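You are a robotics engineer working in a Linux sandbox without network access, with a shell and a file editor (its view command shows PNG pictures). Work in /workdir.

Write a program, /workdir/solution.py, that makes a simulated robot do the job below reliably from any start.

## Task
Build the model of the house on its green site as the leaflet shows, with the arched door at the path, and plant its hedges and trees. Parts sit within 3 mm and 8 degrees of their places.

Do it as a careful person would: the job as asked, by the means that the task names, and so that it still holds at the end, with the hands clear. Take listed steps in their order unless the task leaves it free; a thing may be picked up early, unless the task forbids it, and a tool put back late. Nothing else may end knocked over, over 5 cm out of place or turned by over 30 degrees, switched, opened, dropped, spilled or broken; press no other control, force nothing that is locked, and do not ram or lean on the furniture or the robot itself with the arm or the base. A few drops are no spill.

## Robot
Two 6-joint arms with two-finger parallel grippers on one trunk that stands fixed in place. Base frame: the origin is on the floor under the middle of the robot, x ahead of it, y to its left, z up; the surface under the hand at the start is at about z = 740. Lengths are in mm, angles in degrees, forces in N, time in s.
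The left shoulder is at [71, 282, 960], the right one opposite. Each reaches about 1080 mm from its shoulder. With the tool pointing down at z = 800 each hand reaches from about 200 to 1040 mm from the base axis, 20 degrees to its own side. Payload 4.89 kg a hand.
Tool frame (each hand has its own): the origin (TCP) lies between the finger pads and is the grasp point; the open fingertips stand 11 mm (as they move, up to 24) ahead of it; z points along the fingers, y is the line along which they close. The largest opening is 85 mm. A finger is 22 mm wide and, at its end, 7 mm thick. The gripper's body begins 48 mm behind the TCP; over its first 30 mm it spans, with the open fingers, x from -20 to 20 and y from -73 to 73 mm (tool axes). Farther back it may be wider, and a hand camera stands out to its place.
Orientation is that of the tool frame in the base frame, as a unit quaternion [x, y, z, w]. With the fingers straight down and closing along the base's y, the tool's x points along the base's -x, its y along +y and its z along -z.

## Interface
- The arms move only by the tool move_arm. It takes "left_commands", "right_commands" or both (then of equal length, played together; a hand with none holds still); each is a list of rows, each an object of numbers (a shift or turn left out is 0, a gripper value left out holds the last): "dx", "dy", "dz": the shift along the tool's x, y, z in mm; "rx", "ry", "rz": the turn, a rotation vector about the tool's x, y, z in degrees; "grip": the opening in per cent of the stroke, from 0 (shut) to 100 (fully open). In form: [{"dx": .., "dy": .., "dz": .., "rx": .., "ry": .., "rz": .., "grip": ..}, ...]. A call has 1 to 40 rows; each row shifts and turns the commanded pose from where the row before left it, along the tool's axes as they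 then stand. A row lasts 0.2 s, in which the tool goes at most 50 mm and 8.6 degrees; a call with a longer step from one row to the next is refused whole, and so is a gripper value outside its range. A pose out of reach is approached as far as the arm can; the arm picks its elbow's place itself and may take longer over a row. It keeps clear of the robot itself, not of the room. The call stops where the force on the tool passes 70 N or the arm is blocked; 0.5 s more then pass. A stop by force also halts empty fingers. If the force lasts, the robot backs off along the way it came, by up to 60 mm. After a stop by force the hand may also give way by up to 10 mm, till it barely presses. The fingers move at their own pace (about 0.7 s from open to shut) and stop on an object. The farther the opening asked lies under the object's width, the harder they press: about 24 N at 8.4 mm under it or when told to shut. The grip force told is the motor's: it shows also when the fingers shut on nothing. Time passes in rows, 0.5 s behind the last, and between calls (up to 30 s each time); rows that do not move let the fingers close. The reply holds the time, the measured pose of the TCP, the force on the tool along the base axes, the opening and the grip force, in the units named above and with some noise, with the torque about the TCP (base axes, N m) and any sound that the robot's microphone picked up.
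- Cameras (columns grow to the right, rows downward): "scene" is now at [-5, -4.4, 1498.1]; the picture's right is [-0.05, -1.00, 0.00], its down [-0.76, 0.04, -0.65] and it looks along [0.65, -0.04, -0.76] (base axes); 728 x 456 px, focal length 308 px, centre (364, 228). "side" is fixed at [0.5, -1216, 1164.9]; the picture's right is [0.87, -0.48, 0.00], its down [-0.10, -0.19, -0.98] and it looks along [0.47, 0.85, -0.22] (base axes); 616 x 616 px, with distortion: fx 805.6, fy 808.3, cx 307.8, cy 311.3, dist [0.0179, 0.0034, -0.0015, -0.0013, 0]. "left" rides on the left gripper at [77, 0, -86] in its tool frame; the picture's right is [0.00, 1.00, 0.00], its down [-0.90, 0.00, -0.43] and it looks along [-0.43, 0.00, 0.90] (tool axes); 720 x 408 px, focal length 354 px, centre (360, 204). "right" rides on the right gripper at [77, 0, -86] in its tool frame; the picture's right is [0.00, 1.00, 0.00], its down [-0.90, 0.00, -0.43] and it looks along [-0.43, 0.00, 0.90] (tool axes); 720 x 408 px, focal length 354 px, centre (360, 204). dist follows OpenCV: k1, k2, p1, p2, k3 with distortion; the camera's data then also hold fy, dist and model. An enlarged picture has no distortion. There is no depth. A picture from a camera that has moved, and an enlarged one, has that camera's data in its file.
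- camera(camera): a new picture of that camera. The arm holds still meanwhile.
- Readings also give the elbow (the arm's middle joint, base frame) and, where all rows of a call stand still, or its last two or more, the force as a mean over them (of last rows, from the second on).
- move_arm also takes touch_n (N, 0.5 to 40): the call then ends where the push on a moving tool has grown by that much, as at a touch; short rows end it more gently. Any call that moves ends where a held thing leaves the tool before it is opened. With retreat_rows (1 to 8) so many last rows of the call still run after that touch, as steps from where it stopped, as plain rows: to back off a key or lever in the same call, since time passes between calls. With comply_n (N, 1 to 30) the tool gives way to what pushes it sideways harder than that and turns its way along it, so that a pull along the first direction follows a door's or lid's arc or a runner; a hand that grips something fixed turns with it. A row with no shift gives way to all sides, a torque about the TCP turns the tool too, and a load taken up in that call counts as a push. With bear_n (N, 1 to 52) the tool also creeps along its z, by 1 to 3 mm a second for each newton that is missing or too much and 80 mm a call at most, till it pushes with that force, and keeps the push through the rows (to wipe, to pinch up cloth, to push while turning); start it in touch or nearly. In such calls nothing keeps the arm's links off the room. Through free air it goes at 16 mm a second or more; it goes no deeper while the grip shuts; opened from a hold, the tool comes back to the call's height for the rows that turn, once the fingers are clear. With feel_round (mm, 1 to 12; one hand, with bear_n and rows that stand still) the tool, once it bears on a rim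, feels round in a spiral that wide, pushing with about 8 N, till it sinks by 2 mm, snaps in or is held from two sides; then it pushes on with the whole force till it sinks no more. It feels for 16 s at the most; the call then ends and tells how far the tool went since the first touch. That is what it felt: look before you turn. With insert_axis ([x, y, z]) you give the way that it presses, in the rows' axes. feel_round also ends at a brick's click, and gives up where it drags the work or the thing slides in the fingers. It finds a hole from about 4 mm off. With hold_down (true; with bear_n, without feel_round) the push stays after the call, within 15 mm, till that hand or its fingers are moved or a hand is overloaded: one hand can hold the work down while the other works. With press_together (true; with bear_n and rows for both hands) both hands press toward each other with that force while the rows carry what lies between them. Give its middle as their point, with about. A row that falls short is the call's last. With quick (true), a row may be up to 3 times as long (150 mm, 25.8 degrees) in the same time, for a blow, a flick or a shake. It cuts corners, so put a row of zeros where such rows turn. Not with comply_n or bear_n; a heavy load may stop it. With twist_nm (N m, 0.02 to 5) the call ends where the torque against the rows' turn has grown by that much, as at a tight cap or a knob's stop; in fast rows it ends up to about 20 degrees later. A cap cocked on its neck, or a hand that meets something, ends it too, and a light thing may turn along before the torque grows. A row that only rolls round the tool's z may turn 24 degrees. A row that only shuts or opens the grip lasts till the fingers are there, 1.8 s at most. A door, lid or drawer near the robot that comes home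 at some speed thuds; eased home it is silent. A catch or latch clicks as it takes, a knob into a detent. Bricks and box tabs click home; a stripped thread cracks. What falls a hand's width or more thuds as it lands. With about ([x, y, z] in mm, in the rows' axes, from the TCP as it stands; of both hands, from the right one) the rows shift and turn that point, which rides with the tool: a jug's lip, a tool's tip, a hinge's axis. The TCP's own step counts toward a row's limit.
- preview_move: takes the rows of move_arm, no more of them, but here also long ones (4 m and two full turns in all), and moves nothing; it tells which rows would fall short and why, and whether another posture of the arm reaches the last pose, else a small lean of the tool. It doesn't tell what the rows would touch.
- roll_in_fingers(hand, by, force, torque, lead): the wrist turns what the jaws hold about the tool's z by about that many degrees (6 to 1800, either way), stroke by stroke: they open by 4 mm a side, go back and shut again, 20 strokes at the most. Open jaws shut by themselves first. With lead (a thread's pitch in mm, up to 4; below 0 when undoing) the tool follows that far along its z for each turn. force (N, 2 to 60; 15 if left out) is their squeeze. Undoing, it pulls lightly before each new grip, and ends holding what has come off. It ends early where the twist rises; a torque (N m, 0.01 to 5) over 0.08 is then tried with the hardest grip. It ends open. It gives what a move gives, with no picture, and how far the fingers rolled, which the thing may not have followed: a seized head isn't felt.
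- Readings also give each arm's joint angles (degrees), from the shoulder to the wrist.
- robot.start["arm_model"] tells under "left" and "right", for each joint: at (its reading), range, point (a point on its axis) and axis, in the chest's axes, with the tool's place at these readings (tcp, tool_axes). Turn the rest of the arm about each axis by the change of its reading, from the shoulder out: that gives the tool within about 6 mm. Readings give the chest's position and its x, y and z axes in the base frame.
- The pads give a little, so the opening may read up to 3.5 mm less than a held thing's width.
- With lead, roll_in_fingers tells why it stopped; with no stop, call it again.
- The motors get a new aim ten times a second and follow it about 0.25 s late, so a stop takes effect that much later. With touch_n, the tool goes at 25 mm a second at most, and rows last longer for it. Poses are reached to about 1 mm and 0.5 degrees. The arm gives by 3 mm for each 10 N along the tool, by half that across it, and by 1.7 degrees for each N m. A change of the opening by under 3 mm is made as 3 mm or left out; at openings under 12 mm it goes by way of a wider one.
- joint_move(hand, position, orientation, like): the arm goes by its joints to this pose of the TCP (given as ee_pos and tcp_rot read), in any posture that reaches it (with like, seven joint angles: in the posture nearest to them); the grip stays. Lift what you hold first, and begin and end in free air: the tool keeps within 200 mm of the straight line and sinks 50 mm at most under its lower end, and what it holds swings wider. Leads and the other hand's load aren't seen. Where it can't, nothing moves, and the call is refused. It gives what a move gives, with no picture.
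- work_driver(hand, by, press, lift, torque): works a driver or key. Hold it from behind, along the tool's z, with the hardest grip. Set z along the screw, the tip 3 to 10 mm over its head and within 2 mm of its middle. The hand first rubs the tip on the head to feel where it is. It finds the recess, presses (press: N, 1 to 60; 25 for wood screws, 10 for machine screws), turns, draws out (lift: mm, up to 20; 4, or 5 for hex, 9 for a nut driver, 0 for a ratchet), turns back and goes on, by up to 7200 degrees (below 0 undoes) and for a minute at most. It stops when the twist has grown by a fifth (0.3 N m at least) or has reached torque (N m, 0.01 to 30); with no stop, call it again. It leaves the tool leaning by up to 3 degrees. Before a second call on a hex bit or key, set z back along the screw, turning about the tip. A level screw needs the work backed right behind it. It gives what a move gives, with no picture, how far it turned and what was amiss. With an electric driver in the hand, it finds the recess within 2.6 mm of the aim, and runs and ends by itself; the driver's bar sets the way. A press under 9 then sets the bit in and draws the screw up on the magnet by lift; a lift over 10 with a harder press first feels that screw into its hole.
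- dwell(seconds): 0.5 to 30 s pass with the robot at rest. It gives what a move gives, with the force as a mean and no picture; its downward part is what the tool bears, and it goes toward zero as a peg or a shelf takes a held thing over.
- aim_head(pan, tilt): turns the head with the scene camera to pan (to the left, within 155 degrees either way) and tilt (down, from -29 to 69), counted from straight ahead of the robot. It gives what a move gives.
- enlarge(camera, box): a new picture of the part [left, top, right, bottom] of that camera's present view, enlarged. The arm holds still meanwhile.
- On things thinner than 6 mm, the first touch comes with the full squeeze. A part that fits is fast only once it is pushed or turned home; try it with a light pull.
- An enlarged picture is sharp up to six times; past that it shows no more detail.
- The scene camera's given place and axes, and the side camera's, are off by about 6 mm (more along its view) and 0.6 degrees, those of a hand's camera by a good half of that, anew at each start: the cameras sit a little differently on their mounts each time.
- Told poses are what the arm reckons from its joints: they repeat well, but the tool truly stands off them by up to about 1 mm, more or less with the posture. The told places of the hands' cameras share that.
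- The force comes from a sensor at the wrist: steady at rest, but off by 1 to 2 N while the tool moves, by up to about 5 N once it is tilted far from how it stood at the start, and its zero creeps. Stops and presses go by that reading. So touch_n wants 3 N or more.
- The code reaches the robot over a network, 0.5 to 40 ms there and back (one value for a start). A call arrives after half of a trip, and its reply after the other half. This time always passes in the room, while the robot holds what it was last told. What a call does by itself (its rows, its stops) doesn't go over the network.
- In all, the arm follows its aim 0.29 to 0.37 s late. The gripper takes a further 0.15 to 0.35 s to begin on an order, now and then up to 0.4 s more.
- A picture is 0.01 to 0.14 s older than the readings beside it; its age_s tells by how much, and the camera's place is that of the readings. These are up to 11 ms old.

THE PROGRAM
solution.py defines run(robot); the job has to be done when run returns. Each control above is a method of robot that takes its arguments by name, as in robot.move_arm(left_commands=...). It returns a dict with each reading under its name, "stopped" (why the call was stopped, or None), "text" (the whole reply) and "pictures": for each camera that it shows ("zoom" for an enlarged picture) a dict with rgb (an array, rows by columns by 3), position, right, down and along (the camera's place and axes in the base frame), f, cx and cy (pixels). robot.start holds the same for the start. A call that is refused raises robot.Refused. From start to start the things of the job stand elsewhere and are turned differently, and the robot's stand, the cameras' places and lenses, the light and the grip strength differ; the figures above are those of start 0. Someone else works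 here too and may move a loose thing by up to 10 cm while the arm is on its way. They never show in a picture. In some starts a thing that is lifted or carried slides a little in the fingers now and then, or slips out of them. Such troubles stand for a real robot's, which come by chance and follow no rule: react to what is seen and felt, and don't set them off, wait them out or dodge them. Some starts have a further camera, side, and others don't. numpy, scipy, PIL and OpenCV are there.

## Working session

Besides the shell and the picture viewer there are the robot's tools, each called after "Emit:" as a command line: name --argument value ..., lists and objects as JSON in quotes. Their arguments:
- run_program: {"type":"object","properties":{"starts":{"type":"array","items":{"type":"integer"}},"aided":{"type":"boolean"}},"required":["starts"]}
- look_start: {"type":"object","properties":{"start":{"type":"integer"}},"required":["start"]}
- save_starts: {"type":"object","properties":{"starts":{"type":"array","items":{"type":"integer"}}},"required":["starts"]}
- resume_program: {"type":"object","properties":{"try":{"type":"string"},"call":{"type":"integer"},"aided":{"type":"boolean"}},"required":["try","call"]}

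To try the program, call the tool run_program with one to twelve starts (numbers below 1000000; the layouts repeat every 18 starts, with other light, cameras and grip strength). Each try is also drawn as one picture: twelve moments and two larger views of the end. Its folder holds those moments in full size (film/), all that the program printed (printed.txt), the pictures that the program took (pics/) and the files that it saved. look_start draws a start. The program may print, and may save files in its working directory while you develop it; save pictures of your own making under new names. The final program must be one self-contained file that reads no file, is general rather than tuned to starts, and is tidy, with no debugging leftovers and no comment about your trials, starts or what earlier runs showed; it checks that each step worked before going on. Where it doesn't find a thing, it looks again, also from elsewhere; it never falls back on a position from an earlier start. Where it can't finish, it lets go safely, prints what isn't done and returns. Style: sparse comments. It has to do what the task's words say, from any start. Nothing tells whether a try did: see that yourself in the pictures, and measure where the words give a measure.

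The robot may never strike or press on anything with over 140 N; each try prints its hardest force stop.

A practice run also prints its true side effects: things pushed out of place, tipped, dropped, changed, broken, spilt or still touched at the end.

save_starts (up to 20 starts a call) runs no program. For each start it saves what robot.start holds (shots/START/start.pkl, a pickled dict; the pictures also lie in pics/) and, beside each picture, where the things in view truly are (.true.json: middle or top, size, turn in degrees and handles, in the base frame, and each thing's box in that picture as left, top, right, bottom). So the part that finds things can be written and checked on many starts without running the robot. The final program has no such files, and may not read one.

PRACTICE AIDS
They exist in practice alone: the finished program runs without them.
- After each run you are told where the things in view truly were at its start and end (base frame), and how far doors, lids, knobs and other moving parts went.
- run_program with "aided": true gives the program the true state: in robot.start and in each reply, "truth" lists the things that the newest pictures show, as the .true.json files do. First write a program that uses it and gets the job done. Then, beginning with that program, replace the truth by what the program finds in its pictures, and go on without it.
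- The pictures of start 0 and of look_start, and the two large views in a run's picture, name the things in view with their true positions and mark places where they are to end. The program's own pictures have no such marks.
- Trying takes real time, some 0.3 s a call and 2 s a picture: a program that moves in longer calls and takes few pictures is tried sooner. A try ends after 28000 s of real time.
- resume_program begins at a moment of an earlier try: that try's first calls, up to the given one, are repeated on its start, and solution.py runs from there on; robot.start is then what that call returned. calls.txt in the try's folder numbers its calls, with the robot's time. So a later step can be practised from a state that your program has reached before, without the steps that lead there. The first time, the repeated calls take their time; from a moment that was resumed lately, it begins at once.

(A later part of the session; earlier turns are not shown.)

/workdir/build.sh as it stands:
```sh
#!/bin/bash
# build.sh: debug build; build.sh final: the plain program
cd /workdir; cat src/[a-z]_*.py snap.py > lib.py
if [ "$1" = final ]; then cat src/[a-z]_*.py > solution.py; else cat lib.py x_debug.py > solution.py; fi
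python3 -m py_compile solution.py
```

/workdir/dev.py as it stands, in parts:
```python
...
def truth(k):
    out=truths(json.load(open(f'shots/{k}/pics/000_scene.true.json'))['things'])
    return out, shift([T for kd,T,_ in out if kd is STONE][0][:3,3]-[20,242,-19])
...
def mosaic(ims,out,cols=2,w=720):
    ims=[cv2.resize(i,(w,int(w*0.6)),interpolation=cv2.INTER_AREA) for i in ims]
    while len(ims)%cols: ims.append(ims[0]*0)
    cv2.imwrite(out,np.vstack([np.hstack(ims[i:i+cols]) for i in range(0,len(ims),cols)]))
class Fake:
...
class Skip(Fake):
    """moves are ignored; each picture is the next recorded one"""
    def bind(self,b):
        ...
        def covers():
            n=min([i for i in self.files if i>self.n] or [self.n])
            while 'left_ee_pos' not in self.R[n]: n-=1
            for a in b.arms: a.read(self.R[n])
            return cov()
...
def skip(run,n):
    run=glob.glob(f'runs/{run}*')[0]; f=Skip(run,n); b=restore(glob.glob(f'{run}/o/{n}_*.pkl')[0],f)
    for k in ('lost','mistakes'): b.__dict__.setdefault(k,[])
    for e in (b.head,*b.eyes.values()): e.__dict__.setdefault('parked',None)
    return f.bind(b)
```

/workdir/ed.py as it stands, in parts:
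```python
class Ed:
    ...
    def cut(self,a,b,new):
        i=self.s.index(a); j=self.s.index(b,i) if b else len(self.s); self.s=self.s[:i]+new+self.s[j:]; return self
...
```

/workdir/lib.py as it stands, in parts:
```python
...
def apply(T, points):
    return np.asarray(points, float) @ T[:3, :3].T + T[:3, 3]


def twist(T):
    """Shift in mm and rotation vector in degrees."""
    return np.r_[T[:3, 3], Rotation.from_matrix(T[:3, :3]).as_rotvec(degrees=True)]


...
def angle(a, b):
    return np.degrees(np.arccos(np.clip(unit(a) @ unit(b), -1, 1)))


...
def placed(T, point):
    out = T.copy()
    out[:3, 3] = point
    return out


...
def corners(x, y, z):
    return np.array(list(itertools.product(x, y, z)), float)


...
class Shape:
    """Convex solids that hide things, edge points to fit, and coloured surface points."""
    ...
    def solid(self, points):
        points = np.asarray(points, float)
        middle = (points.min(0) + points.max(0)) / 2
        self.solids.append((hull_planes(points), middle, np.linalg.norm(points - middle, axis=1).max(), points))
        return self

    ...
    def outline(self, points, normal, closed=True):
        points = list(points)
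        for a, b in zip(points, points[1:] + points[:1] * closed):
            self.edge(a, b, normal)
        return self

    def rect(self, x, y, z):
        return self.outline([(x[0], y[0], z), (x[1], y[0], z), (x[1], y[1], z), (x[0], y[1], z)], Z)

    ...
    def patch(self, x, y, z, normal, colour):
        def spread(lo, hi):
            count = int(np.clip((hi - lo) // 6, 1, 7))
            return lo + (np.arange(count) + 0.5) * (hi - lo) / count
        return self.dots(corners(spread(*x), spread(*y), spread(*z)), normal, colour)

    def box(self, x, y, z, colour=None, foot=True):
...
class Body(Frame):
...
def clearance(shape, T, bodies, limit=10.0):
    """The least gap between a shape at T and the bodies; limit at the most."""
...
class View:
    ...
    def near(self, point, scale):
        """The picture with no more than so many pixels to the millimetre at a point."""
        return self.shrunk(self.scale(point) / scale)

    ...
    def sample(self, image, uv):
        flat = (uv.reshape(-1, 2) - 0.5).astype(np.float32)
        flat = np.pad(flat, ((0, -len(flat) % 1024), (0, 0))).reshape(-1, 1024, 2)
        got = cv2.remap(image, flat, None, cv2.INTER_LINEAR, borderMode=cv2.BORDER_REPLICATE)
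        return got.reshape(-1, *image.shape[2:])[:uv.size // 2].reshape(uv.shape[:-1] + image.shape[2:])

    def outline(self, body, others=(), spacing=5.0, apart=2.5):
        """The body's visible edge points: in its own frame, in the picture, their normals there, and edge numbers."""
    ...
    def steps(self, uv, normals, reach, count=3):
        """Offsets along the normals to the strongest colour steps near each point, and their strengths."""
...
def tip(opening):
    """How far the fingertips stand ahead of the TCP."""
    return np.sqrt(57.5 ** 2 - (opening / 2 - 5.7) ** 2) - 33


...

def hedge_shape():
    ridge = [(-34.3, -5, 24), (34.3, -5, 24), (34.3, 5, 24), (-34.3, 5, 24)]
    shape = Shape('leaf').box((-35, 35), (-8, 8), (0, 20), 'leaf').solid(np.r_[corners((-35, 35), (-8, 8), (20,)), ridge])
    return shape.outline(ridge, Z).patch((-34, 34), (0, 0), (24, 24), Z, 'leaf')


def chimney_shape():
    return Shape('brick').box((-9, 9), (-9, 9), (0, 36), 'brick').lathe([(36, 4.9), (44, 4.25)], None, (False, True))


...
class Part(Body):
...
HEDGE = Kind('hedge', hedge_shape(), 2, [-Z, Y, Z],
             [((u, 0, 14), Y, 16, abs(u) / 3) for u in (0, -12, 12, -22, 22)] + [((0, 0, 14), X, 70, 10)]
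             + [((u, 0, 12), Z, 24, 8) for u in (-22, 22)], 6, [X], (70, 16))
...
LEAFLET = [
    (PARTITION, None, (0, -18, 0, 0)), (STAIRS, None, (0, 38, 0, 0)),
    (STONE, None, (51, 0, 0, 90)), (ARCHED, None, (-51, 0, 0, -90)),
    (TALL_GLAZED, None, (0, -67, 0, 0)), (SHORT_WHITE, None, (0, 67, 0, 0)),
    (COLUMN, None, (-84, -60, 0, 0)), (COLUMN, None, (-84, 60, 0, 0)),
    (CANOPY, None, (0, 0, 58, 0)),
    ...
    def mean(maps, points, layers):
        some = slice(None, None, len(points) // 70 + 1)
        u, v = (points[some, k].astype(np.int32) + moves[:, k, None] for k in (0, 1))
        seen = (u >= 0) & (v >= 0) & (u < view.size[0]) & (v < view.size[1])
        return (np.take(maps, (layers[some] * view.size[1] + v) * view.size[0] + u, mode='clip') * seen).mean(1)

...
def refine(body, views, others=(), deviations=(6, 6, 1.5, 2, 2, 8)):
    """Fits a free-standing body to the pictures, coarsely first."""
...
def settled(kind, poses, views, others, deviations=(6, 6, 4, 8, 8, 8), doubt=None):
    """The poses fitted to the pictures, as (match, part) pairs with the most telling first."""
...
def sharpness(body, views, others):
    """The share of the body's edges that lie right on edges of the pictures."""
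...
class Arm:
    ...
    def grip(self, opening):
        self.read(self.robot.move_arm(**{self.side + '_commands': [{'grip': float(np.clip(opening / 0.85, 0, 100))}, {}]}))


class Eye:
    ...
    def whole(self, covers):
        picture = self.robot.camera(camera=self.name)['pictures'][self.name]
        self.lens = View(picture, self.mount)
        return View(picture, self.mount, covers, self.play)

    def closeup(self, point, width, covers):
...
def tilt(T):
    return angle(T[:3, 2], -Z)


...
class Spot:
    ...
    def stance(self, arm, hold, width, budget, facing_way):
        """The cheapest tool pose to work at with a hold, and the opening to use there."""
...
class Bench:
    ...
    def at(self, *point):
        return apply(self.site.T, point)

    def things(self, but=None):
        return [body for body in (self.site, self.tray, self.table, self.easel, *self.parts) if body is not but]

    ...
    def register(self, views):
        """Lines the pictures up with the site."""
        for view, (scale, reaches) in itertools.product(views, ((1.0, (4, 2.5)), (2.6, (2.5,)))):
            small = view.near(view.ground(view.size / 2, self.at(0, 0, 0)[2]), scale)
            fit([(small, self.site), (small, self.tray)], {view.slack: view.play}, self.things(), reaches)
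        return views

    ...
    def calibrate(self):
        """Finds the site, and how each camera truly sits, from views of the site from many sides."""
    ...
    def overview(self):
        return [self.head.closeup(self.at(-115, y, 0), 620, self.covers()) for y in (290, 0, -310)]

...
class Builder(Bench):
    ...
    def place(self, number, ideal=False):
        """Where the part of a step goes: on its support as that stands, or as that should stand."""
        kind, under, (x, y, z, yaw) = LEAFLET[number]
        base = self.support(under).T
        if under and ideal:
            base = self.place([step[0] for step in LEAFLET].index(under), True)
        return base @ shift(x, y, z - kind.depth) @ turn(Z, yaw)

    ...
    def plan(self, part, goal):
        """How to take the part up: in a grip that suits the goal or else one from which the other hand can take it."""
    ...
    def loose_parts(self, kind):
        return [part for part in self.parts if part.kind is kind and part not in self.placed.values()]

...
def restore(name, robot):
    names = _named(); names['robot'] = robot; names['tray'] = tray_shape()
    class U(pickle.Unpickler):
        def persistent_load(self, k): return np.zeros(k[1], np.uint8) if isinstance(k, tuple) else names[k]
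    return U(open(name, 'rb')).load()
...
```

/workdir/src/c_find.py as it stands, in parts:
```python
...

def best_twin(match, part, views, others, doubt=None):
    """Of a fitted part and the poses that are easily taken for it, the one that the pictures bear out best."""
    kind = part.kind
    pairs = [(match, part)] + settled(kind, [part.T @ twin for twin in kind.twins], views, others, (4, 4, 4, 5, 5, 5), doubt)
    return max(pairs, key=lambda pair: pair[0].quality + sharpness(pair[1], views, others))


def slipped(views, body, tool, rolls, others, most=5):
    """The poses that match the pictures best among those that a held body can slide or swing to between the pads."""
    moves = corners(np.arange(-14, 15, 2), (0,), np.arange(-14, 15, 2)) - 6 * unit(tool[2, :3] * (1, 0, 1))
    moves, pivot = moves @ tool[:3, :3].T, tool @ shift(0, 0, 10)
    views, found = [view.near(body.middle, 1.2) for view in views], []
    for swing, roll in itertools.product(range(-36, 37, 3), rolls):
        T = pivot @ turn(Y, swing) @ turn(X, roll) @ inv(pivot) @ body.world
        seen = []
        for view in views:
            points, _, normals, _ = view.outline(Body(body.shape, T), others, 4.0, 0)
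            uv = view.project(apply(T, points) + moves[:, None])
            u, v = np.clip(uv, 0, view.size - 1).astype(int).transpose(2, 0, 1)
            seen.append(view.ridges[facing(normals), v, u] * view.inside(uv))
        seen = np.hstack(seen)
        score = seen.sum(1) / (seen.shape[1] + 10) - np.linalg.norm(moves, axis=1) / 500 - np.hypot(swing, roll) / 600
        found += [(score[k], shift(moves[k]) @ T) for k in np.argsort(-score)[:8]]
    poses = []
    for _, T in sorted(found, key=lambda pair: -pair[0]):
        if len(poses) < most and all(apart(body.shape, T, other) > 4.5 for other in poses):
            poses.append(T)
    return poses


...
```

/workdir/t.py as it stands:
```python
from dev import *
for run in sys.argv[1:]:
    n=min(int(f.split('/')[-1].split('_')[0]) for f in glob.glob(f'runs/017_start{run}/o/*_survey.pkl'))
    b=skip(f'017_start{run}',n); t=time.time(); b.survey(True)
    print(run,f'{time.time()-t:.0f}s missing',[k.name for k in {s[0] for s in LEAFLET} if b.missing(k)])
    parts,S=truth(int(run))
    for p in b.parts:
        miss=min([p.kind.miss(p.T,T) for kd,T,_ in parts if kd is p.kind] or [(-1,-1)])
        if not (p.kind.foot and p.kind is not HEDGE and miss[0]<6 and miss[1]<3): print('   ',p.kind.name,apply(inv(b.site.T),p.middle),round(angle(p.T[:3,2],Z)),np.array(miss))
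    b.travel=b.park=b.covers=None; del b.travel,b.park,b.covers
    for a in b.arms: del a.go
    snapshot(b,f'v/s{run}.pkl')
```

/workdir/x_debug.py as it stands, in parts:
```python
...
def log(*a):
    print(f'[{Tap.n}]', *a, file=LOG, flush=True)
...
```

View /workdir/v/a.jpg

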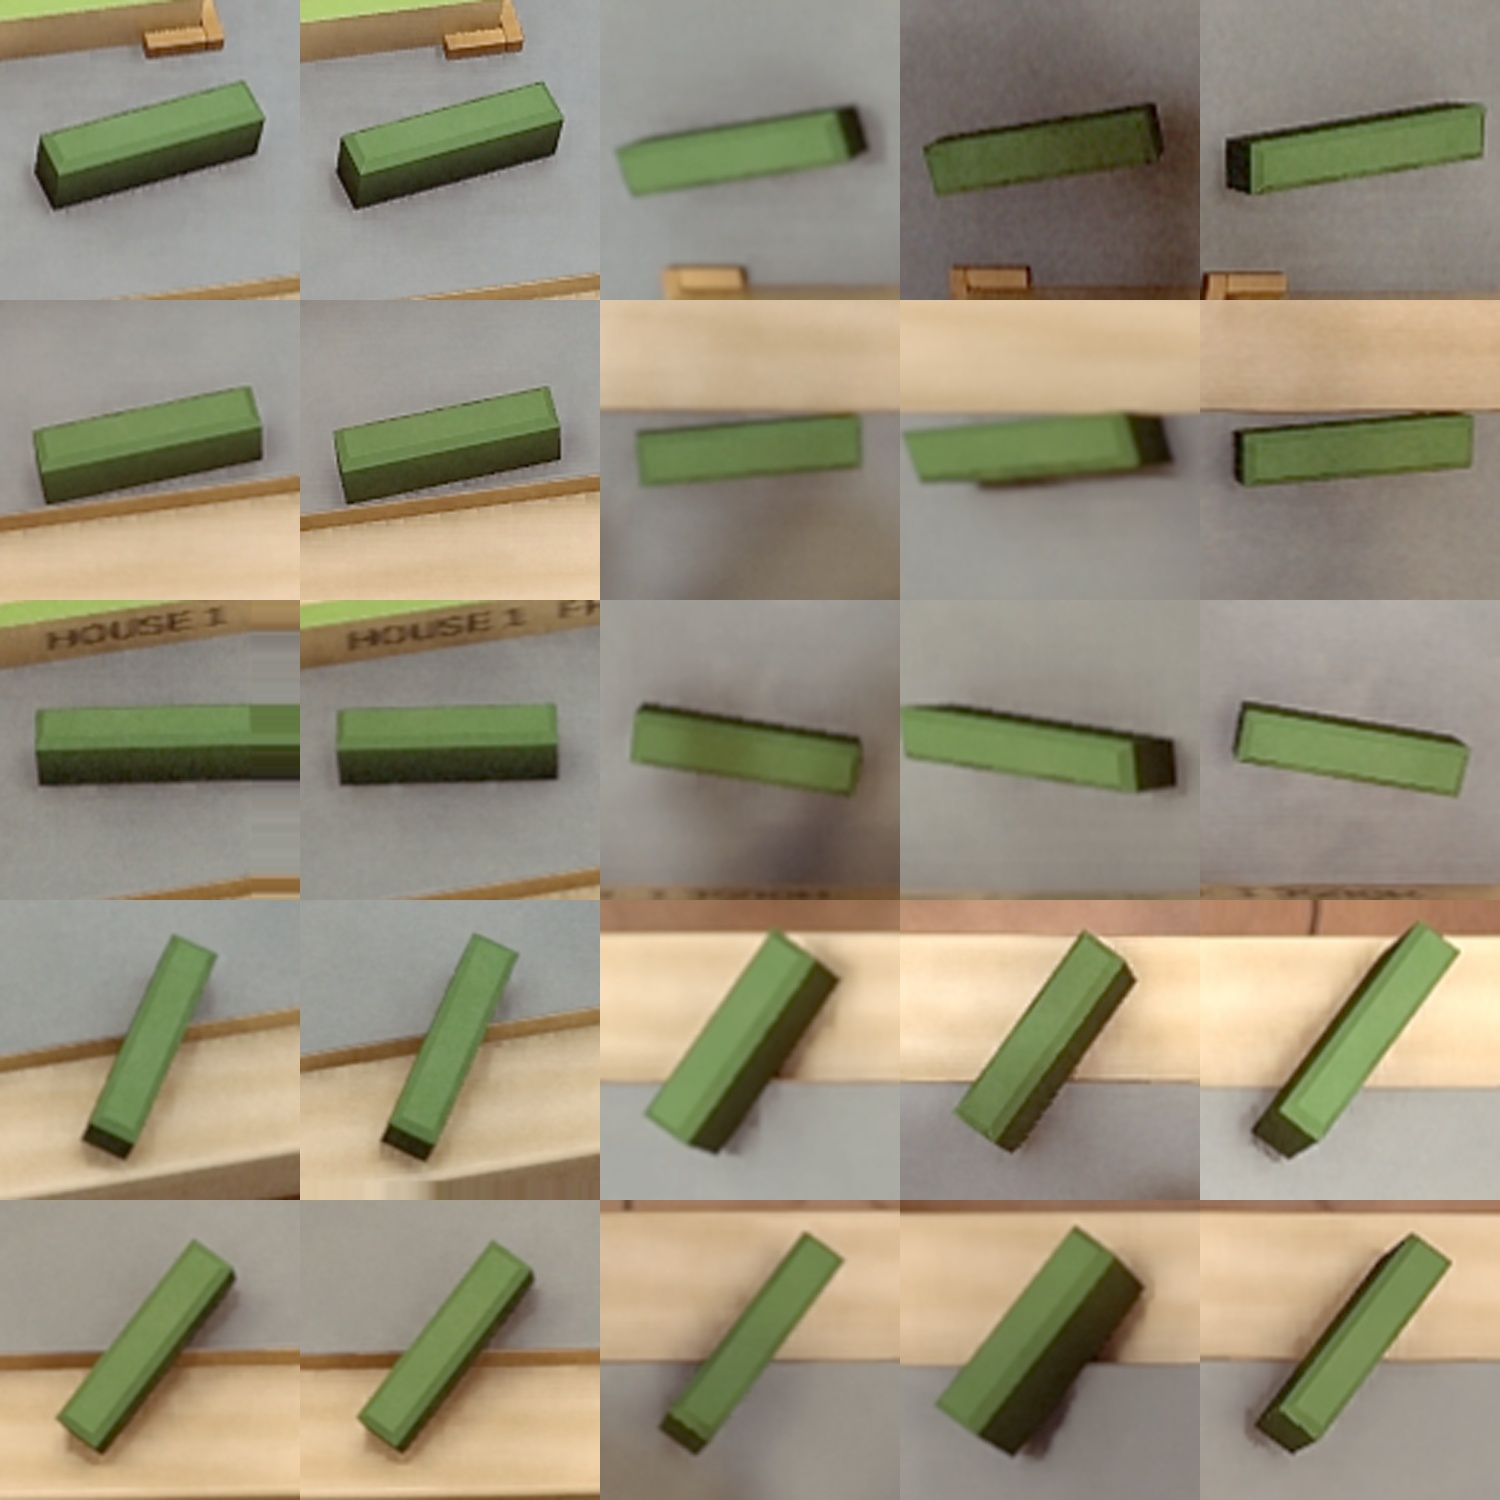

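```bash
cd /workdir; cat > t2.py <<'EOF'
from dev import *
def telling(body, views, others, verbose=False):
    total = 0.0
    for view in views:
        view = view.near(body.middle, 3)
        _, uv, normals, numbers = view.outline(body, others, 2.5, 2.0)
        if not len(uv): continue
        profiles = view.sample(view.smooth, uv[:, None] + np.arange(-4, 5)[:, None] * normals[:, None])
        for number in set(numbers):
            mine = profiles[numbers == number]
            slope = np.linalg.norm(mine.mean(0)[2:] - mine.mean(0)[:-2], axis=-1) / 2
            bar = 0.004 * mine.mean(0).max() + 2 * view.grain / len(mine) ** 0.5
            peak = slope[2:5].max()
            hit = np.clip(peak / bar - 1, 0, 1) * (peak >= slope[1:6].max())
            if verbose: print('     ',int(number),len(mine),slope.round(1),round(bar,2),round(hit,2))
            total += (2 * hit - 1) * len(mine)
    return total
if __name__=='__main__':
  for run in (2,3,5):
    n=min(int(f.split('/')[-1].split('_')[0]) for f in glob.glob(f'runs/017_start{run}/o/*_survey.pkl'))
    b=skip(f'017_start{run}',n); views=b.overview()
    for arm in b.arms:
        for _ in range(2): views.append(b.eyes[arm].whole(b.covers()))
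    b.register(views)
    s=restore(f'v/s{run}.pkl',None)
    for p in s.parts:
        if p.kind.twins:
            others=s.things(p); out=[]
            for T in [p.T]+[p.T@t for t in p.kind.twins]:
                m,q=settled(p.kind,[T],views,others,(4,4,4,5,5,5))[0]
                out.append(f'{angle(q.T[:3,2],Z):3.0f}: {m.quality:.2f} {sharpness(q,views,others):.2f} {telling(q,views,others):4.0f} z{clearance(q.shape,q.T,others,9):4.1f}')
            print(run,p.kind.name[:12].ljust(12),' | '.join(out))
EOF
python3 t2.py
```

```text
2 column         0: 0.91 0.86  105 z-7.0 | 177: 0.75 0.65   50 z-5.5
2 column         0: 0.86 0.83  123 z-6.3 | 179: 0.61 0.47  102 z-5.9
2 partition      1: 0.93 0.88  277 z-4.7 | 180: 0.92 0.87  280 z-5.2
2 low glazed w   1: 0.88 0.82  357 z-4.8 | 178: 0.87 0.85  459 z-4.8
2 long slatted   2: 0.94 0.94  682 z-5.2 | 178: 0.90 0.94  684 z-5.2
2 short slatte   0: 0.87 0.89  402 z-4.9 | 179: 0.83 0.88  416 z-5.1
2 long slatted   2: 0.93 0.93  479 z-5.0 | 178: 0.88 0.93  486 z-5.0
2 tall glazed    3: 0.93 0.87  807 z-4.4 | 178: 0.86 0.85  720 z-4.5
2 stone wall     3: 0.93 0.92  647 z-4.4 | 179: 0.85 0.82  447 z-5.2
2 short white    4: 0.92 0.93  311 z-5.0 | 180: 0.86 0.86  209 z-4.7
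2 arched wall    2: 0.92 0.92  580 z-5.3 | 179: 0.90 0.90  594 z-5.1 | 178: 0.84 0.82  437 z-4.9 |   0: 0.86 0.82  379 z-5.3
2 canopy floor   0: 0.96 0.95 2407 z-0.8 |   0: 0.68 0.62  699 z-0.7
2 roof           0: 0.92 0.93 1848 z-0.4 |   0: 0.88 0.86 1541 z-0.4
2 staircase      1: 0.86 0.90 1014 z-0.5 |   2: 0.63 0.60   27 z-0.3 |  91: 0.77 0.68   57 z-2.2
2 hedge        179: 0.91 0.94  503 z-2.7 |   2: 0.89 0.86  286 z 0.9
2 hedge        179: 0.93 0.91  448 z-2.6 |   1: 0.91 0.85  450 z 1.0
2 chimney        2: 0.87 0.90  363 z-0.1 | 178: 0.86 0.89  318 z-5.0
3 column         0: 0.90 0.84   98 z-6.3 | 175: 0.51 0.37    7 z-6.1
3 column         0: 0.88 0.84  128 z-6.4 | 175: 0.65 0.53   93 z-6.2
3 partition      2: 0.90 0.89  335 z-4.4 | 180: 0.91 0.88  332 z-5.3
3 low glazed w   1: 0.88 0.85  359 z-4.7 | 179: 0.87 0.86  482 z-5.3
3 long slatted   2: 0.92 0.92  512 z-5.3 | 178: 0.88 0.92  520 z-5.3
3 short slatte   1: 0.85 0.89  336 z-5.3 | 179: 0.81 0.90  338 z-5.1
3 long slatted   2: 0.89 0.95  464 z-5.1 | 178: 0.86 0.95  469 z-5.0
3 tall glazed    2: 0.92 0.89  652 z-4.1 | 180: 0.85 0.86  540 z-4.8
3 stone wall     4: 0.93 0.93  655 z-4.2 | 177: 0.82 0.81  315 z-5.1
3 short white    2: 0.90 0.93  291 z-4.5 | 179: 0.88 0.87  172 z-4.5
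3 arched wall    2: 0.92 0.93  590 z-4.8 | 175: 0.85 0.71 -226 z-5.3 | 177: 0.82 0.82  429 z-4.6 |   1: 0.86 0.82  386 z-5.1
3 canopy floor   0: 0.96 0.92 2044 z-0.8 |   2: 0.71 0.60  726 z-2.3
3 roof           0: 0.92 0.93 2491 z-0.4 |   0: 0.88 0.87 2123 z-0.4
3 staircase      1: 0.85 0.86  796 z 0.2 |   1: 0.56 0.52   56 z 1.0 |  89: 0.79 0.69  277 z-0.6
3 hedge        179: 0.94 0.95  536 z-2.6 |   2: 0.91 0.91  514 z 1.4
3 chimney        2: 0.87 0.90  390 z-0.1 | 179: 0.86 0.84  267 z-5.1
3 hedge        163: 0.86 0.93  682 z-2.8 |  17: 0.82 0.90  824 z 0.5
5 column         0: 0.91 0.82   70 z-6.6 | 177: 0.60 0.38   -6 z-6.7
5 column         0: 0.87 0.86  133 z-6.6 | 177: 0.64 0.53    6 z-5.9
5 partition      1: 0.89 0.90  328 z-4.7 | 180: 0.85 0.89  317 z-5.3
5 long slatted   2: 0.95 0.93  666 z-5.1 | 178: 0.91 0.93  683 z-5.0
5 low glazed w   2: 0.89 0.85  401 z-5.1 | 180: 0.88 0.84  432 z-4.7
5 long slatted   2: 0.93 0.95  570 z-4.9 | 178: 0.90 0.95  580 z-4.8
5 short slatte   1: 0.89 0.90  352 z-4.9 | 179: 0.84 0.90  362 z-4.9
5 stone wall     4: 0.95 0.92  616 z-4.5 | 172: 0.78 0.69  235 z-4.4
5 tall glazed    2: 0.95 0.89  802 z-4.6 | 178: 0.87 0.86  712 z-4.4
5 arched wall    2: 0.95 0.93  593 z-5.2 | 180: 0.92 0.90  567 z-5.0 | 177: 0.87 0.83  401 z-4.9 |   1: 0.90 0.83  369 z-4.4
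5 short white    3: 0.92 0.93  315 z-4.8 | 179: 0.89 0.87  206 z-4.7
5 canopy floor   0: 0.97 0.93 2281 z-1.1 |   0: 0.68 0.61  764 z-1.1
5 roof           0: 0.95 0.92 1828 z-0.4 |   0: 0.91 0.88 1574 z-0.4
5 staircase      1: 0.86 0.90  945 z-0.5 |   2: 0.56 0.54  -28 z 0.4 |  90: 0.81 0.70  339 z-0.3
5 hedge        158: 0.91 0.92  633 z-2.2 |  22: 0.90 0.90  613 z 0.6
5 chimney        2: 0.90 0.90  313 z-0.1 | 179: 0.88 0.84  187 z-5.4
5 hedge         89: 0.92 0.85  642 z-0.9 |  85: 0.78 0.72  212 z-2.6
```

```bash
cd /workdir; ls runs/017_start5/o | awk -F'[_.]' '$1>578 && $1<608' | tr '\n' ' '; cat > t3.py <<'EOF'
from dev import *
f=Fake('runs/017_start5',0)
ns=[n for n in sorted(f.files) if 579<n<608]
print(ns)
mosaic([(255*(cv2.imread(f.files[n])/255.)**0.6).astype(np.uint8) for n in ns[:9]],'v/a.jpg',3,640)
EOF
python3 t3.py
```

```text
579_step.pkl 580_inspect.pkl 583.jpg 589_measure_load.pkl 592.jpg 599_measure_load.pkl 602.jpg 607.jpg 607_step.pkl [581, 582, 583, 590, 591, 592, 600, 601, 602, 605, 606, 607]
```

View /workdir/v/a.jpg

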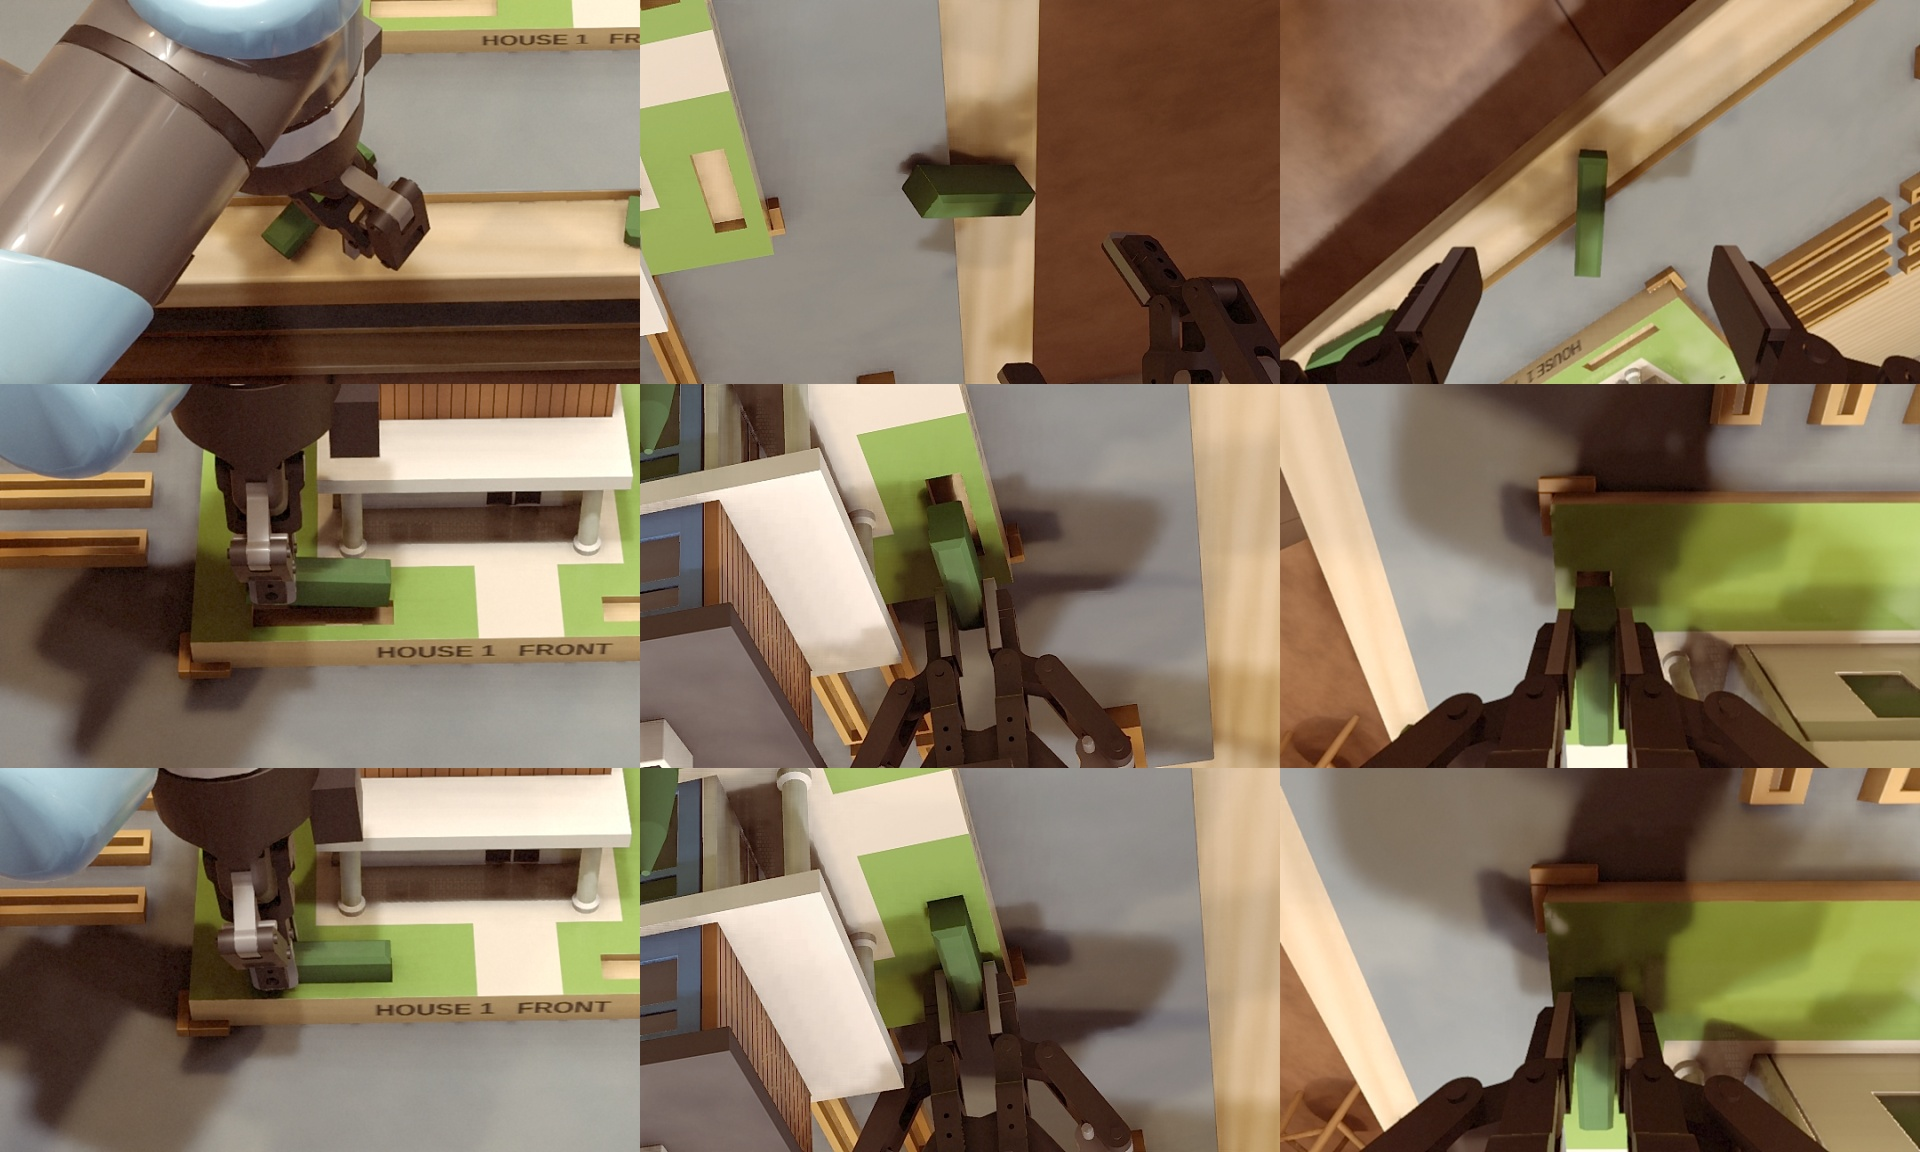

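```bash
cd /workdir; cat > t3.py <<'EOF'
from dev import *
from t2 import telling
def hedge(h,a,e,top=24):
    ridge=[(-35+e,-8+a,top),(35-e,-8+a,top),(35-e,8-a,top),(-35+e,8-a,top)]
    s=Shape('leaf').box((-35,35),(-8,8),(0,h),'leaf').solid(np.r_[corners((-35,35),(-8,8),(h,)),ridge])
    return s.outline(ridge,Z)
data=[]
for run in (2,3,5):
    n=min(int(f.split('/')[-1].split('_')[0]) for f in glob.glob(f'runs/017_start{run}/o/*_survey.pkl'))
    b=skip(f'017_start{run}',n); views=b.overview()
    for arm in b.arms:
        for _ in range(2): views.append(b.eyes[arm].whole(b.covers()))
    b.register(views)
    s=restore(f'v/s{run}.pkl',None)
    for p in s.parts:
        if p.kind is HEDGE and angle(p.T[:3,2],Z)>150: data.append((p.T@HEDGE.twins[0],views,s.things(p)))
for h,a,e,top in [(20,3,.7,24),(21,3,3,24),(21,3,.7,24),(21,2.5,2,24),(22,2.5,2.5,24),(22,3,3,24),(22,2,2,24),(21.5,3,2,24),(21,3,2,23)]:
    sh=hedge(h,a,e,top); out=[]
    for T,views,others in data:
        q=Body(sh,T); m=refine(q,views,others,(4,4,4,5,5,5)); out.append((m.edges,sharpness(q,views,others),telling(q,views,others),clearance(sh,q.T,others,9)))
    print((h,a,e,top),np.mean(out,0).round(3).tolist(),np.array(out)[:,2],np.array(out)[:,3])
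EOF
python3 t3.py
```

```text
(20, 3, 0.7, 24) [0.929, 0.885, 537.4, 0.895] [286. 450. 514. 824. 613.] [0.92 1.04 1.39 0.5  0.63]
(21, 3, 3, 24) [0.94, 0.895, 450.4, 0.028] [326. 320. 381. 661. 564.] [-0.02  0.16  0.42 -0.46  0.03]
(21, 3, 0.7, 24) [0.929, 0.881, 429.8, 0.124] [276. 295. 358. 668. 552.] [ 0.41 -0.04  0.67 -0.43  0.01]
(21, 2.5, 2, 24) [0.941, 0.893, 482.6, 0.448] [322. 299. 474. 673. 645.] [0.7  0.42 0.57 0.38 0.18]
(22, 2.5, 2.5, 24) [0.942, 0.87, 456.6, 0.225] [259. 298. 301. 823. 602.] [ 0.55 -0.21  0.14  0.31  0.33]
(22, 3, 3, 24) [0.939, 0.875, 482.4, -0.505] [337. 307. 367. 825. 576.] [-0.53 -0.4  -0.37 -0.96 -0.26]
(22, 2, 2, 24) [0.941, 0.848, 296.6, 0.205] [370. 241.  85. 454. 333.] [ 0.62  0.14  0.12  0.75 -0.6 ]
(21.5, 3, 2, 24) [0.937, 0.882, 464.6, -0.278] [327. 292. 316. 823. 565.] [-0.09 -0.27  0.09 -0.86 -0.25]
(21, 3, 2, 23) [0.934, 0.862, 436.2, -0.613] [315. 291. 333. 814. 428.] [ 0.75  0.55  0.53 -0.21 -4.67]
```

```bash
cd /workdir; python3 - <<'EOF'
from ed import Ed
with Ed('src/b_models.py') as e:
    e.cut("def hedge_shape():","def chimney_shape():",'''def hedge_shape():
    shape = Shape('leaf').box((-35, 35), (-8, 8), (0, 21), 'leaf').rect((-32, 32), (-5, 5), 24)
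    shape.solid(np.r_[corners((-35, 35), (-8, 8), (21,)), corners((-32, 32), (-5, 5), (24,))])
    return shape.patch((-32, 32), (0, 0), (24, 24), Z, 'leaf')


''')
EOF
cat ed.py; ./build.sh; grep -n -A6 "def hedge_shape" lib.py
cat > t2.py <<'EOF'
from dev import *
def lead(first, second, views, others):
    total = 0.0
    for view in views:
        view = view.near(first.middle, 3)
        marks = [view.outline(body, others, 2.5, 0)[1:3] for body in (first, second)]
        if min(len(uv) for uv, _ in marks) == 0: continue
        trees = [cKDTree(np.c_[uv, 3 * (n[:, 0] ** 2 - n[:, 1] ** 2), 6 * n[:, 0] * n[:, 1]]) for uv, n in marks]
        for sign, (uv, normals), mine, theirs in zip((1, -1), marks, trees, trees[::-1]):
            own = theirs.query(mine.data)[0] > 2.5
            if own.any():
                offsets, _ = view.steps(uv[own], normals[own], 2)
                total += sign * (np.exp(-offsets ** 2 / 2).max(1) - 0.45).sum()
    return total
if __name__=='__main__':
  for run in (2,3,5):
    n=min(int(f.split('/')[-1].split('_')[0]) for f in glob.glob(f'runs/017_start{run}/o/*_survey.pkl'))
    b=skip(f'017_start{run}',n); views=b.overview()
    for arm in b.arms:
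        for _ in range(2): views.append(b.eyes[arm].whole(b.covers()))
    b.register(views)
    s=restore(f'v/s{run}.pkl',None)
    for p in s.parts:
        if p.kind.twins:
            others=s.things(p); out=[]; base=None
            for T in [p.T]+[p.T@t for t in p.kind.twins]:
                m,q=settled(p.kind,[T],views,others,(4,4,4,5,5,5))[0]; base=base or q
                out.append(f'{angle(q.T[:3,2],Z):3.0f}: {m.colours:.2f} {lead(q,base,views,others):4.0f}')
            print(run,p.kind.name[:12].ljust(12),' | '.join(out))
EOF
python3 t2.py
```

```text
class Ed:
    def __init__(self,p): self.p='/workdir/'+p; self.s=open(self.p).read()
    def rep(self,a,b):
        assert self.s.count(a)==1,(self.s.count(a),a)
        self.s=self.s.replace(a,b); return self
    def cut(self,a,b,new):
        i=self.s.index(a); j=self.s.index(b,i) if b else len(self.s); self.s=self.s[:i]+new+self.s[j:]; return self
    def __enter__(self): return self
    def __exit__(self,t,*a):
        if t is None: open(self.p,'w').write(self.s)
683:def hedge_shape():
684-    shape = Shape('leaf').box((-35, 35), (-8, 8), (0, 21), 'leaf').rect((-32, 32), (-5, 5), 24)
685-    shape.solid(np.r_[corners((-35, 35), (-8, 8), (21,)), corners((-32, 32), (-5, 5), (24,))])
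686-    return shape.patch((-32, 32), (0, 0), (24, 24), Z, 'leaf')
687-
688-
689-def chimney_shape():
2 column         0: 0.87    0 | 177: 0.88  -45
2 column         0: 0.76    0 | 179: 0.75  -70
2 partition      1: 0.94    0 | 180: 0.94   -3
2 low glazed w   1: 0.73    0 | 178: 0.71  -11
2 long slatted   2: 0.88    0 | 178: 0.75    0
2 short slatte   0: 0.77    0 | 179: 0.64    0
2 long slatted   2: 0.85    0 | 178: 0.72    1
2 tall glazed    3: 0.88    0 | 178: 0.75  -59
2 stone wall     3: 0.89    0 | 179: 0.82  -85
2 short white    4: 0.81    0 | 180: 0.78  -37
2 arched wall    2: 0.90    0 | 179: 0.85  -23 | 178: 0.81  -73 |   0: 0.88  -88
2 canopy floor   0: 0.92    0 |   0: 0.79 -960
2 roof           0: 0.86    0 |   0: 0.86 -136
2 staircase      1: 0.72    0 |   2: 0.58 -404 |  91: 0.71 -263
2 hedge        178: 0.85    0 |   2: 0.81   76
2 hedge        178: 0.92    0 |   2: 0.90   85
2 chimney        2: 0.76    0 | 178: 0.73  -27
3 column         0: 0.80    0 | 175: 0.81  -72
3 column         0: 0.75    0 | 175: 0.76  -68
3 partition      2: 0.84    0 | 180: 0.88   -2
3 low glazed w   1: 0.73    0 | 179: 0.72   -7
3 long slatted   2: 0.83    0 | 178: 0.70   -1
3 short slatte   1: 0.67    0 | 179: 0.51   -0
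3 long slatted   2: 0.74    0 | 178: 0.62    0
3 tall glazed    2: 0.85    0 | 180: 0.73  -44
3 stone wall     4: 0.88    0 | 177: 0.74  -88
3 short white    2: 0.78    0 | 179: 0.78  -36
3 arched wall    2: 0.89    0 | 175: 0.88  -96 | 177: 0.79  -72 |   1: 0.88  -92
3 canopy floor   0: 0.92    0 |   2: 0.77 -805
3 roof           0: 0.86    0 |   0: 0.86 -146
3 staircase      1: 0.79    0 |   1: 0.67 -327 |  89: 0.83 -160
3 hedge        178: 0.90    0 |   3: 0.86  102
3 chimney        2: 0.77    0 | 179: 0.75  -26
3 hedge        162: 0.65    0 |  17: 0.53  135
5 column         0: 0.85    0 | 177: 0.95  -76
5 column         0: 0.74    0 | 177: 0.70  -83
5 partition      1: 0.76    0 | 180: 0.66   -2
5 long slatted   2: 0.88    0 | 178: 0.75    0
5 low glazed w   2: 0.76    0 | 180: 0.76   -7
5 long slatted   2: 0.81    0 | 178: 0.70    1
5 short slatte   1: 0.76    0 | 179: 0.59   -1
5 stone wall     4: 0.96    0 | 172: 0.90 -164
5 tall glazed    2: 0.90    0 | 178: 0.78  -63
5 arched wall    2: 0.95    0 | 180: 0.90  -28 | 177: 0.85  -76 |   1: 0.93  -81
5 short white    3: 0.82    0 | 179: 0.83  -27
5 canopy floor   0: 0.94    0 |   0: 0.81 -860
5 roof           0: 0.90    0 |   0: 0.90 -114
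5 staircase      1: 0.69    0 |   2: 0.56 -370 |  90: 0.80 -142
5 hedge        158: 0.85    0 |  22: 0.78  135
5 chimney        2: 0.90    0 | 179: 0.83  -30
5 hedge         89: 0.94    0 |  76: 0.85 -103
```

```bash
cd /workdir; python3 - <<'EOF'
from ed import Ed
with Ed('src/c_find.py') as e:
    e.cut("def best_twin(","def slipped(",'''def lead(first, second, views, others):
    """By how much the pictures favour one of two poses, going by the edges in which they differ."""
    total = 0.0
    for view in views:
        view = view.near(first.middle, 3)
        marks = [view.outline(body, others, 2.5, 0)[1:3] for body in (first, second)]
        trees = [cKDTree(np.c_[uv, 3 * (n[:, 0] ** 2 - n[:, 1] ** 2), 6 * n[:, 0] * n[:, 1]]) for uv, n in marks]
        for sign, (uv, normals), mine, theirs in zip((1, -1), marks, trees, trees[::-1]):
            own = theirs.query(mine.data)[0] > 2.5
            if theirs.n and own.any():
                total += sign * (np.exp(-view.steps(uv[own], normals[own], 2)[0] ** 2 / 2).max(1) - 0.45).sum()
    return total


def best_twin(match, part, views, others, doubt=None):
    """Of a fitted part and the poses that are easily taken for it, the one that the pictures bear out best."""
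    kind, best = part.kind, (match, part)
    for rival in settled(kind, [part.T @ twin for twin in kind.twins], views, others, (4, 4, 4, 5, 5, 5), doubt):
        if rival[0].quality > best[0].quality - 0.12 and lead(rival[1], best[1], views, others) > 10 * (best[1].T[2, 2] - rival[1].T[2, 2]):
            best = rival
    return best


''')
EOF
./build.sh; grep -n "STEP 9\|STEP 10\|STEP 12" runs/017_start2/log.txt; cat > t3.py <<'EOF'
from dev import *
f=Fake('runs/017_start2',0)
n0=[int(l[1:l.index(']')]) for l in open('runs/017_start2/log.txt') if 'STEP 9' in l][0]
ns=[n for n in sorted(f.files) if n0<n<n0+20]
print(ns)
mosaic([(255*(cv2.imread(f.files[n])/255.)**0.6).astype(np.uint8) for n in ns[:6]],'v/a.jpg',3,660)
EOF
python3 t3.py
```

```text
267:[296] STEP 9 long slatted wall
295:[326] STEP 10 long slatted wall
353:[388] STEP 12 short slatted wall
[300, 301, 302, 309, 310, 311]
```

View /workdir/v/a.jpg

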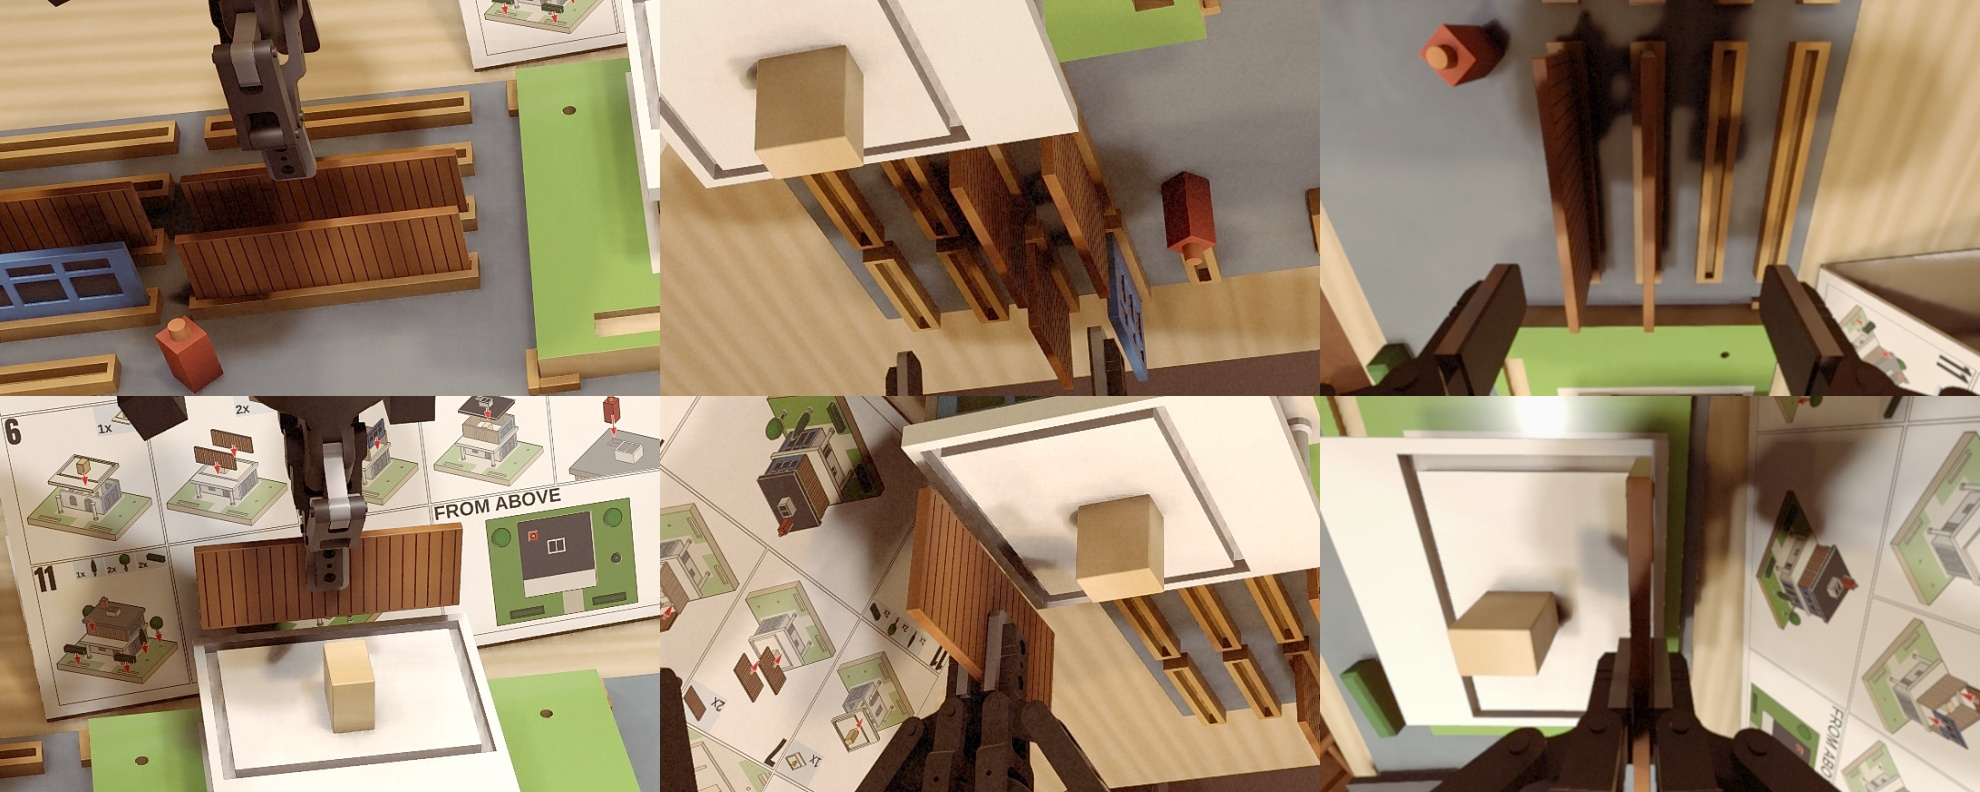

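```bash
cd /workdir; cat > t4.py <<'EOF'
from dev import *
def show(p): return p and f'{p.arm.side} {p.cost:.1f} {apply(p.grip.T, Z * tip(p.grip.width))} w{p.grip.width} stance {p.stance.cost:.1f} t{tilt(p.stance.T):.0f} o{p.stance.opening}'
if __name__=='__main__':
  for run in sys.argv[1:]:
    b=restore(f'v/s{run}.pkl',None)
    for n,(kind,under,_) in enumerate(LEAFLET):
        ideal=b.place(n,True); parts=b.loose_parts(kind)
        if not parts: print(run,n,'none'); continue
        part=min(parts,key=lambda part: np.linalg.norm(part.middle - ideal[:3, 3])); t=time.time()
        try: p=show(b.plan(part,ideal))
        except Trouble as e: p=e
        print(run,n,kind.name[:10],f'{time.time()-t:.1f}s',p)
        part.T=ideal; b.placed[n]=part
EOF
cat > t5.py <<'EOF'
from dev import *
f=Skip('runs/017_start6',0); b=Builder(f); f.bind(b)
b.find_easel=lambda: b.head.closeup(b.at(170,0,80),900,[])
tr=b.travel
try: b.calibrate()
except Exception as e: print(repr(e))
print(twist(b.site.T), truth(6)[1][:3,3], *[twist(e.mount.T) for e in (b.head, *b.eyes.values())])
EOF
(python3 t.py 5 | grep hedge; python3 t4.py 5) > /tmp/o1 2>&1 & python3 t5.py; wait; cat /tmp/o1
```

```text
[699.51 -99.64 772.84  -0.    -0.     0.14] [ 700. -100.  774.] [-7.55 -3.72  7.22 -0.43  0.56  0.23] [-0.75 -1.84 -5.7  -0.01  0.2  -0.09] [ 1.63  0.58 -3.77 -0.22  0.14  0.  ]
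5 77s missing ['hedge']
    hedge [-263.27  -59.03  -26.56] 89 [192.52 104.04]
5 0 partition 0.5s left 6.0 [ 0.  0. 31.] w6 stance 0.1 t0 o16
5 1 staircase 0.6s left 6.6 [10.  0. 18.] w22 stance 0.0 t1 o32
5 2 stone wall 0.4s left 7.8 [ 0.  0. 39.] w6 stance 0.1 t1 o16
5 3 arched wal 0.8s left 8.2 [ 0.  0. 39.] w6 stance 0.1 t1 o16
5 4 tall glaze 0.4s left 7.2 [ 0.  0. 39.] w6 stance 0.1 t2 o16
5 5 short whit 0.4s left 9.5 [ 0.  0. 43.] w6 stance 0.1 t0 o16
5 6 column 0.2s left 5.3 [ 0.  0. 46.] w14 stance 0.0 t0 o24
5 7 column 0.1s left 5.2 [ 0.  0. 46.] w14 stance 0.0 t0 o24
5 8 canopy flo 0.2s right 7.6 [-12.   0.  23.] w22 stance 0.5 t0 o32
5 9 long slatt 0.4s left 7.4 [ 0.  0. 27.] w6 stance 0.1 t1 o16
5 10 long slatt 0.2s left 10.6 [ 0.  0. 27.] w6 stance 0.1 t1 o16
5 11 low glazed 0.4s left 6.4 [ 0.  0. 27.] w6 stance 0.1 t1 o16
5 12 short slat 0.4s left 6.8 [ 0.  0. 27.] w6 stance 0.1 t0 o16
5 13 roof 0.3s right 10.3 [ 0.  0. 17.] w28 stance 0.1 t0 o38
5 14 chimney 0.2s left 7.1 [ 0.  0. 19.] w18 stance 0.2 t2 o28
5 15 cypress 0.4s right 7.5 [ 3.62  0.   32.48] w22 stance 0.9 t15 o32
5 16 round tree 0.5s right 26.6 [ 4.95  0.   48.05] w39 stance 8.1 t33 o55
5 17 round tree 0.3s right 22.1 [ 3.5   0.   46.94] w39 stance 9.2 t43 o55
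5 18 hedge 2.6s right 23.9 [ 0.   4.5 14. ] w70 stance 4.1 t1 o80
5 19 none
```

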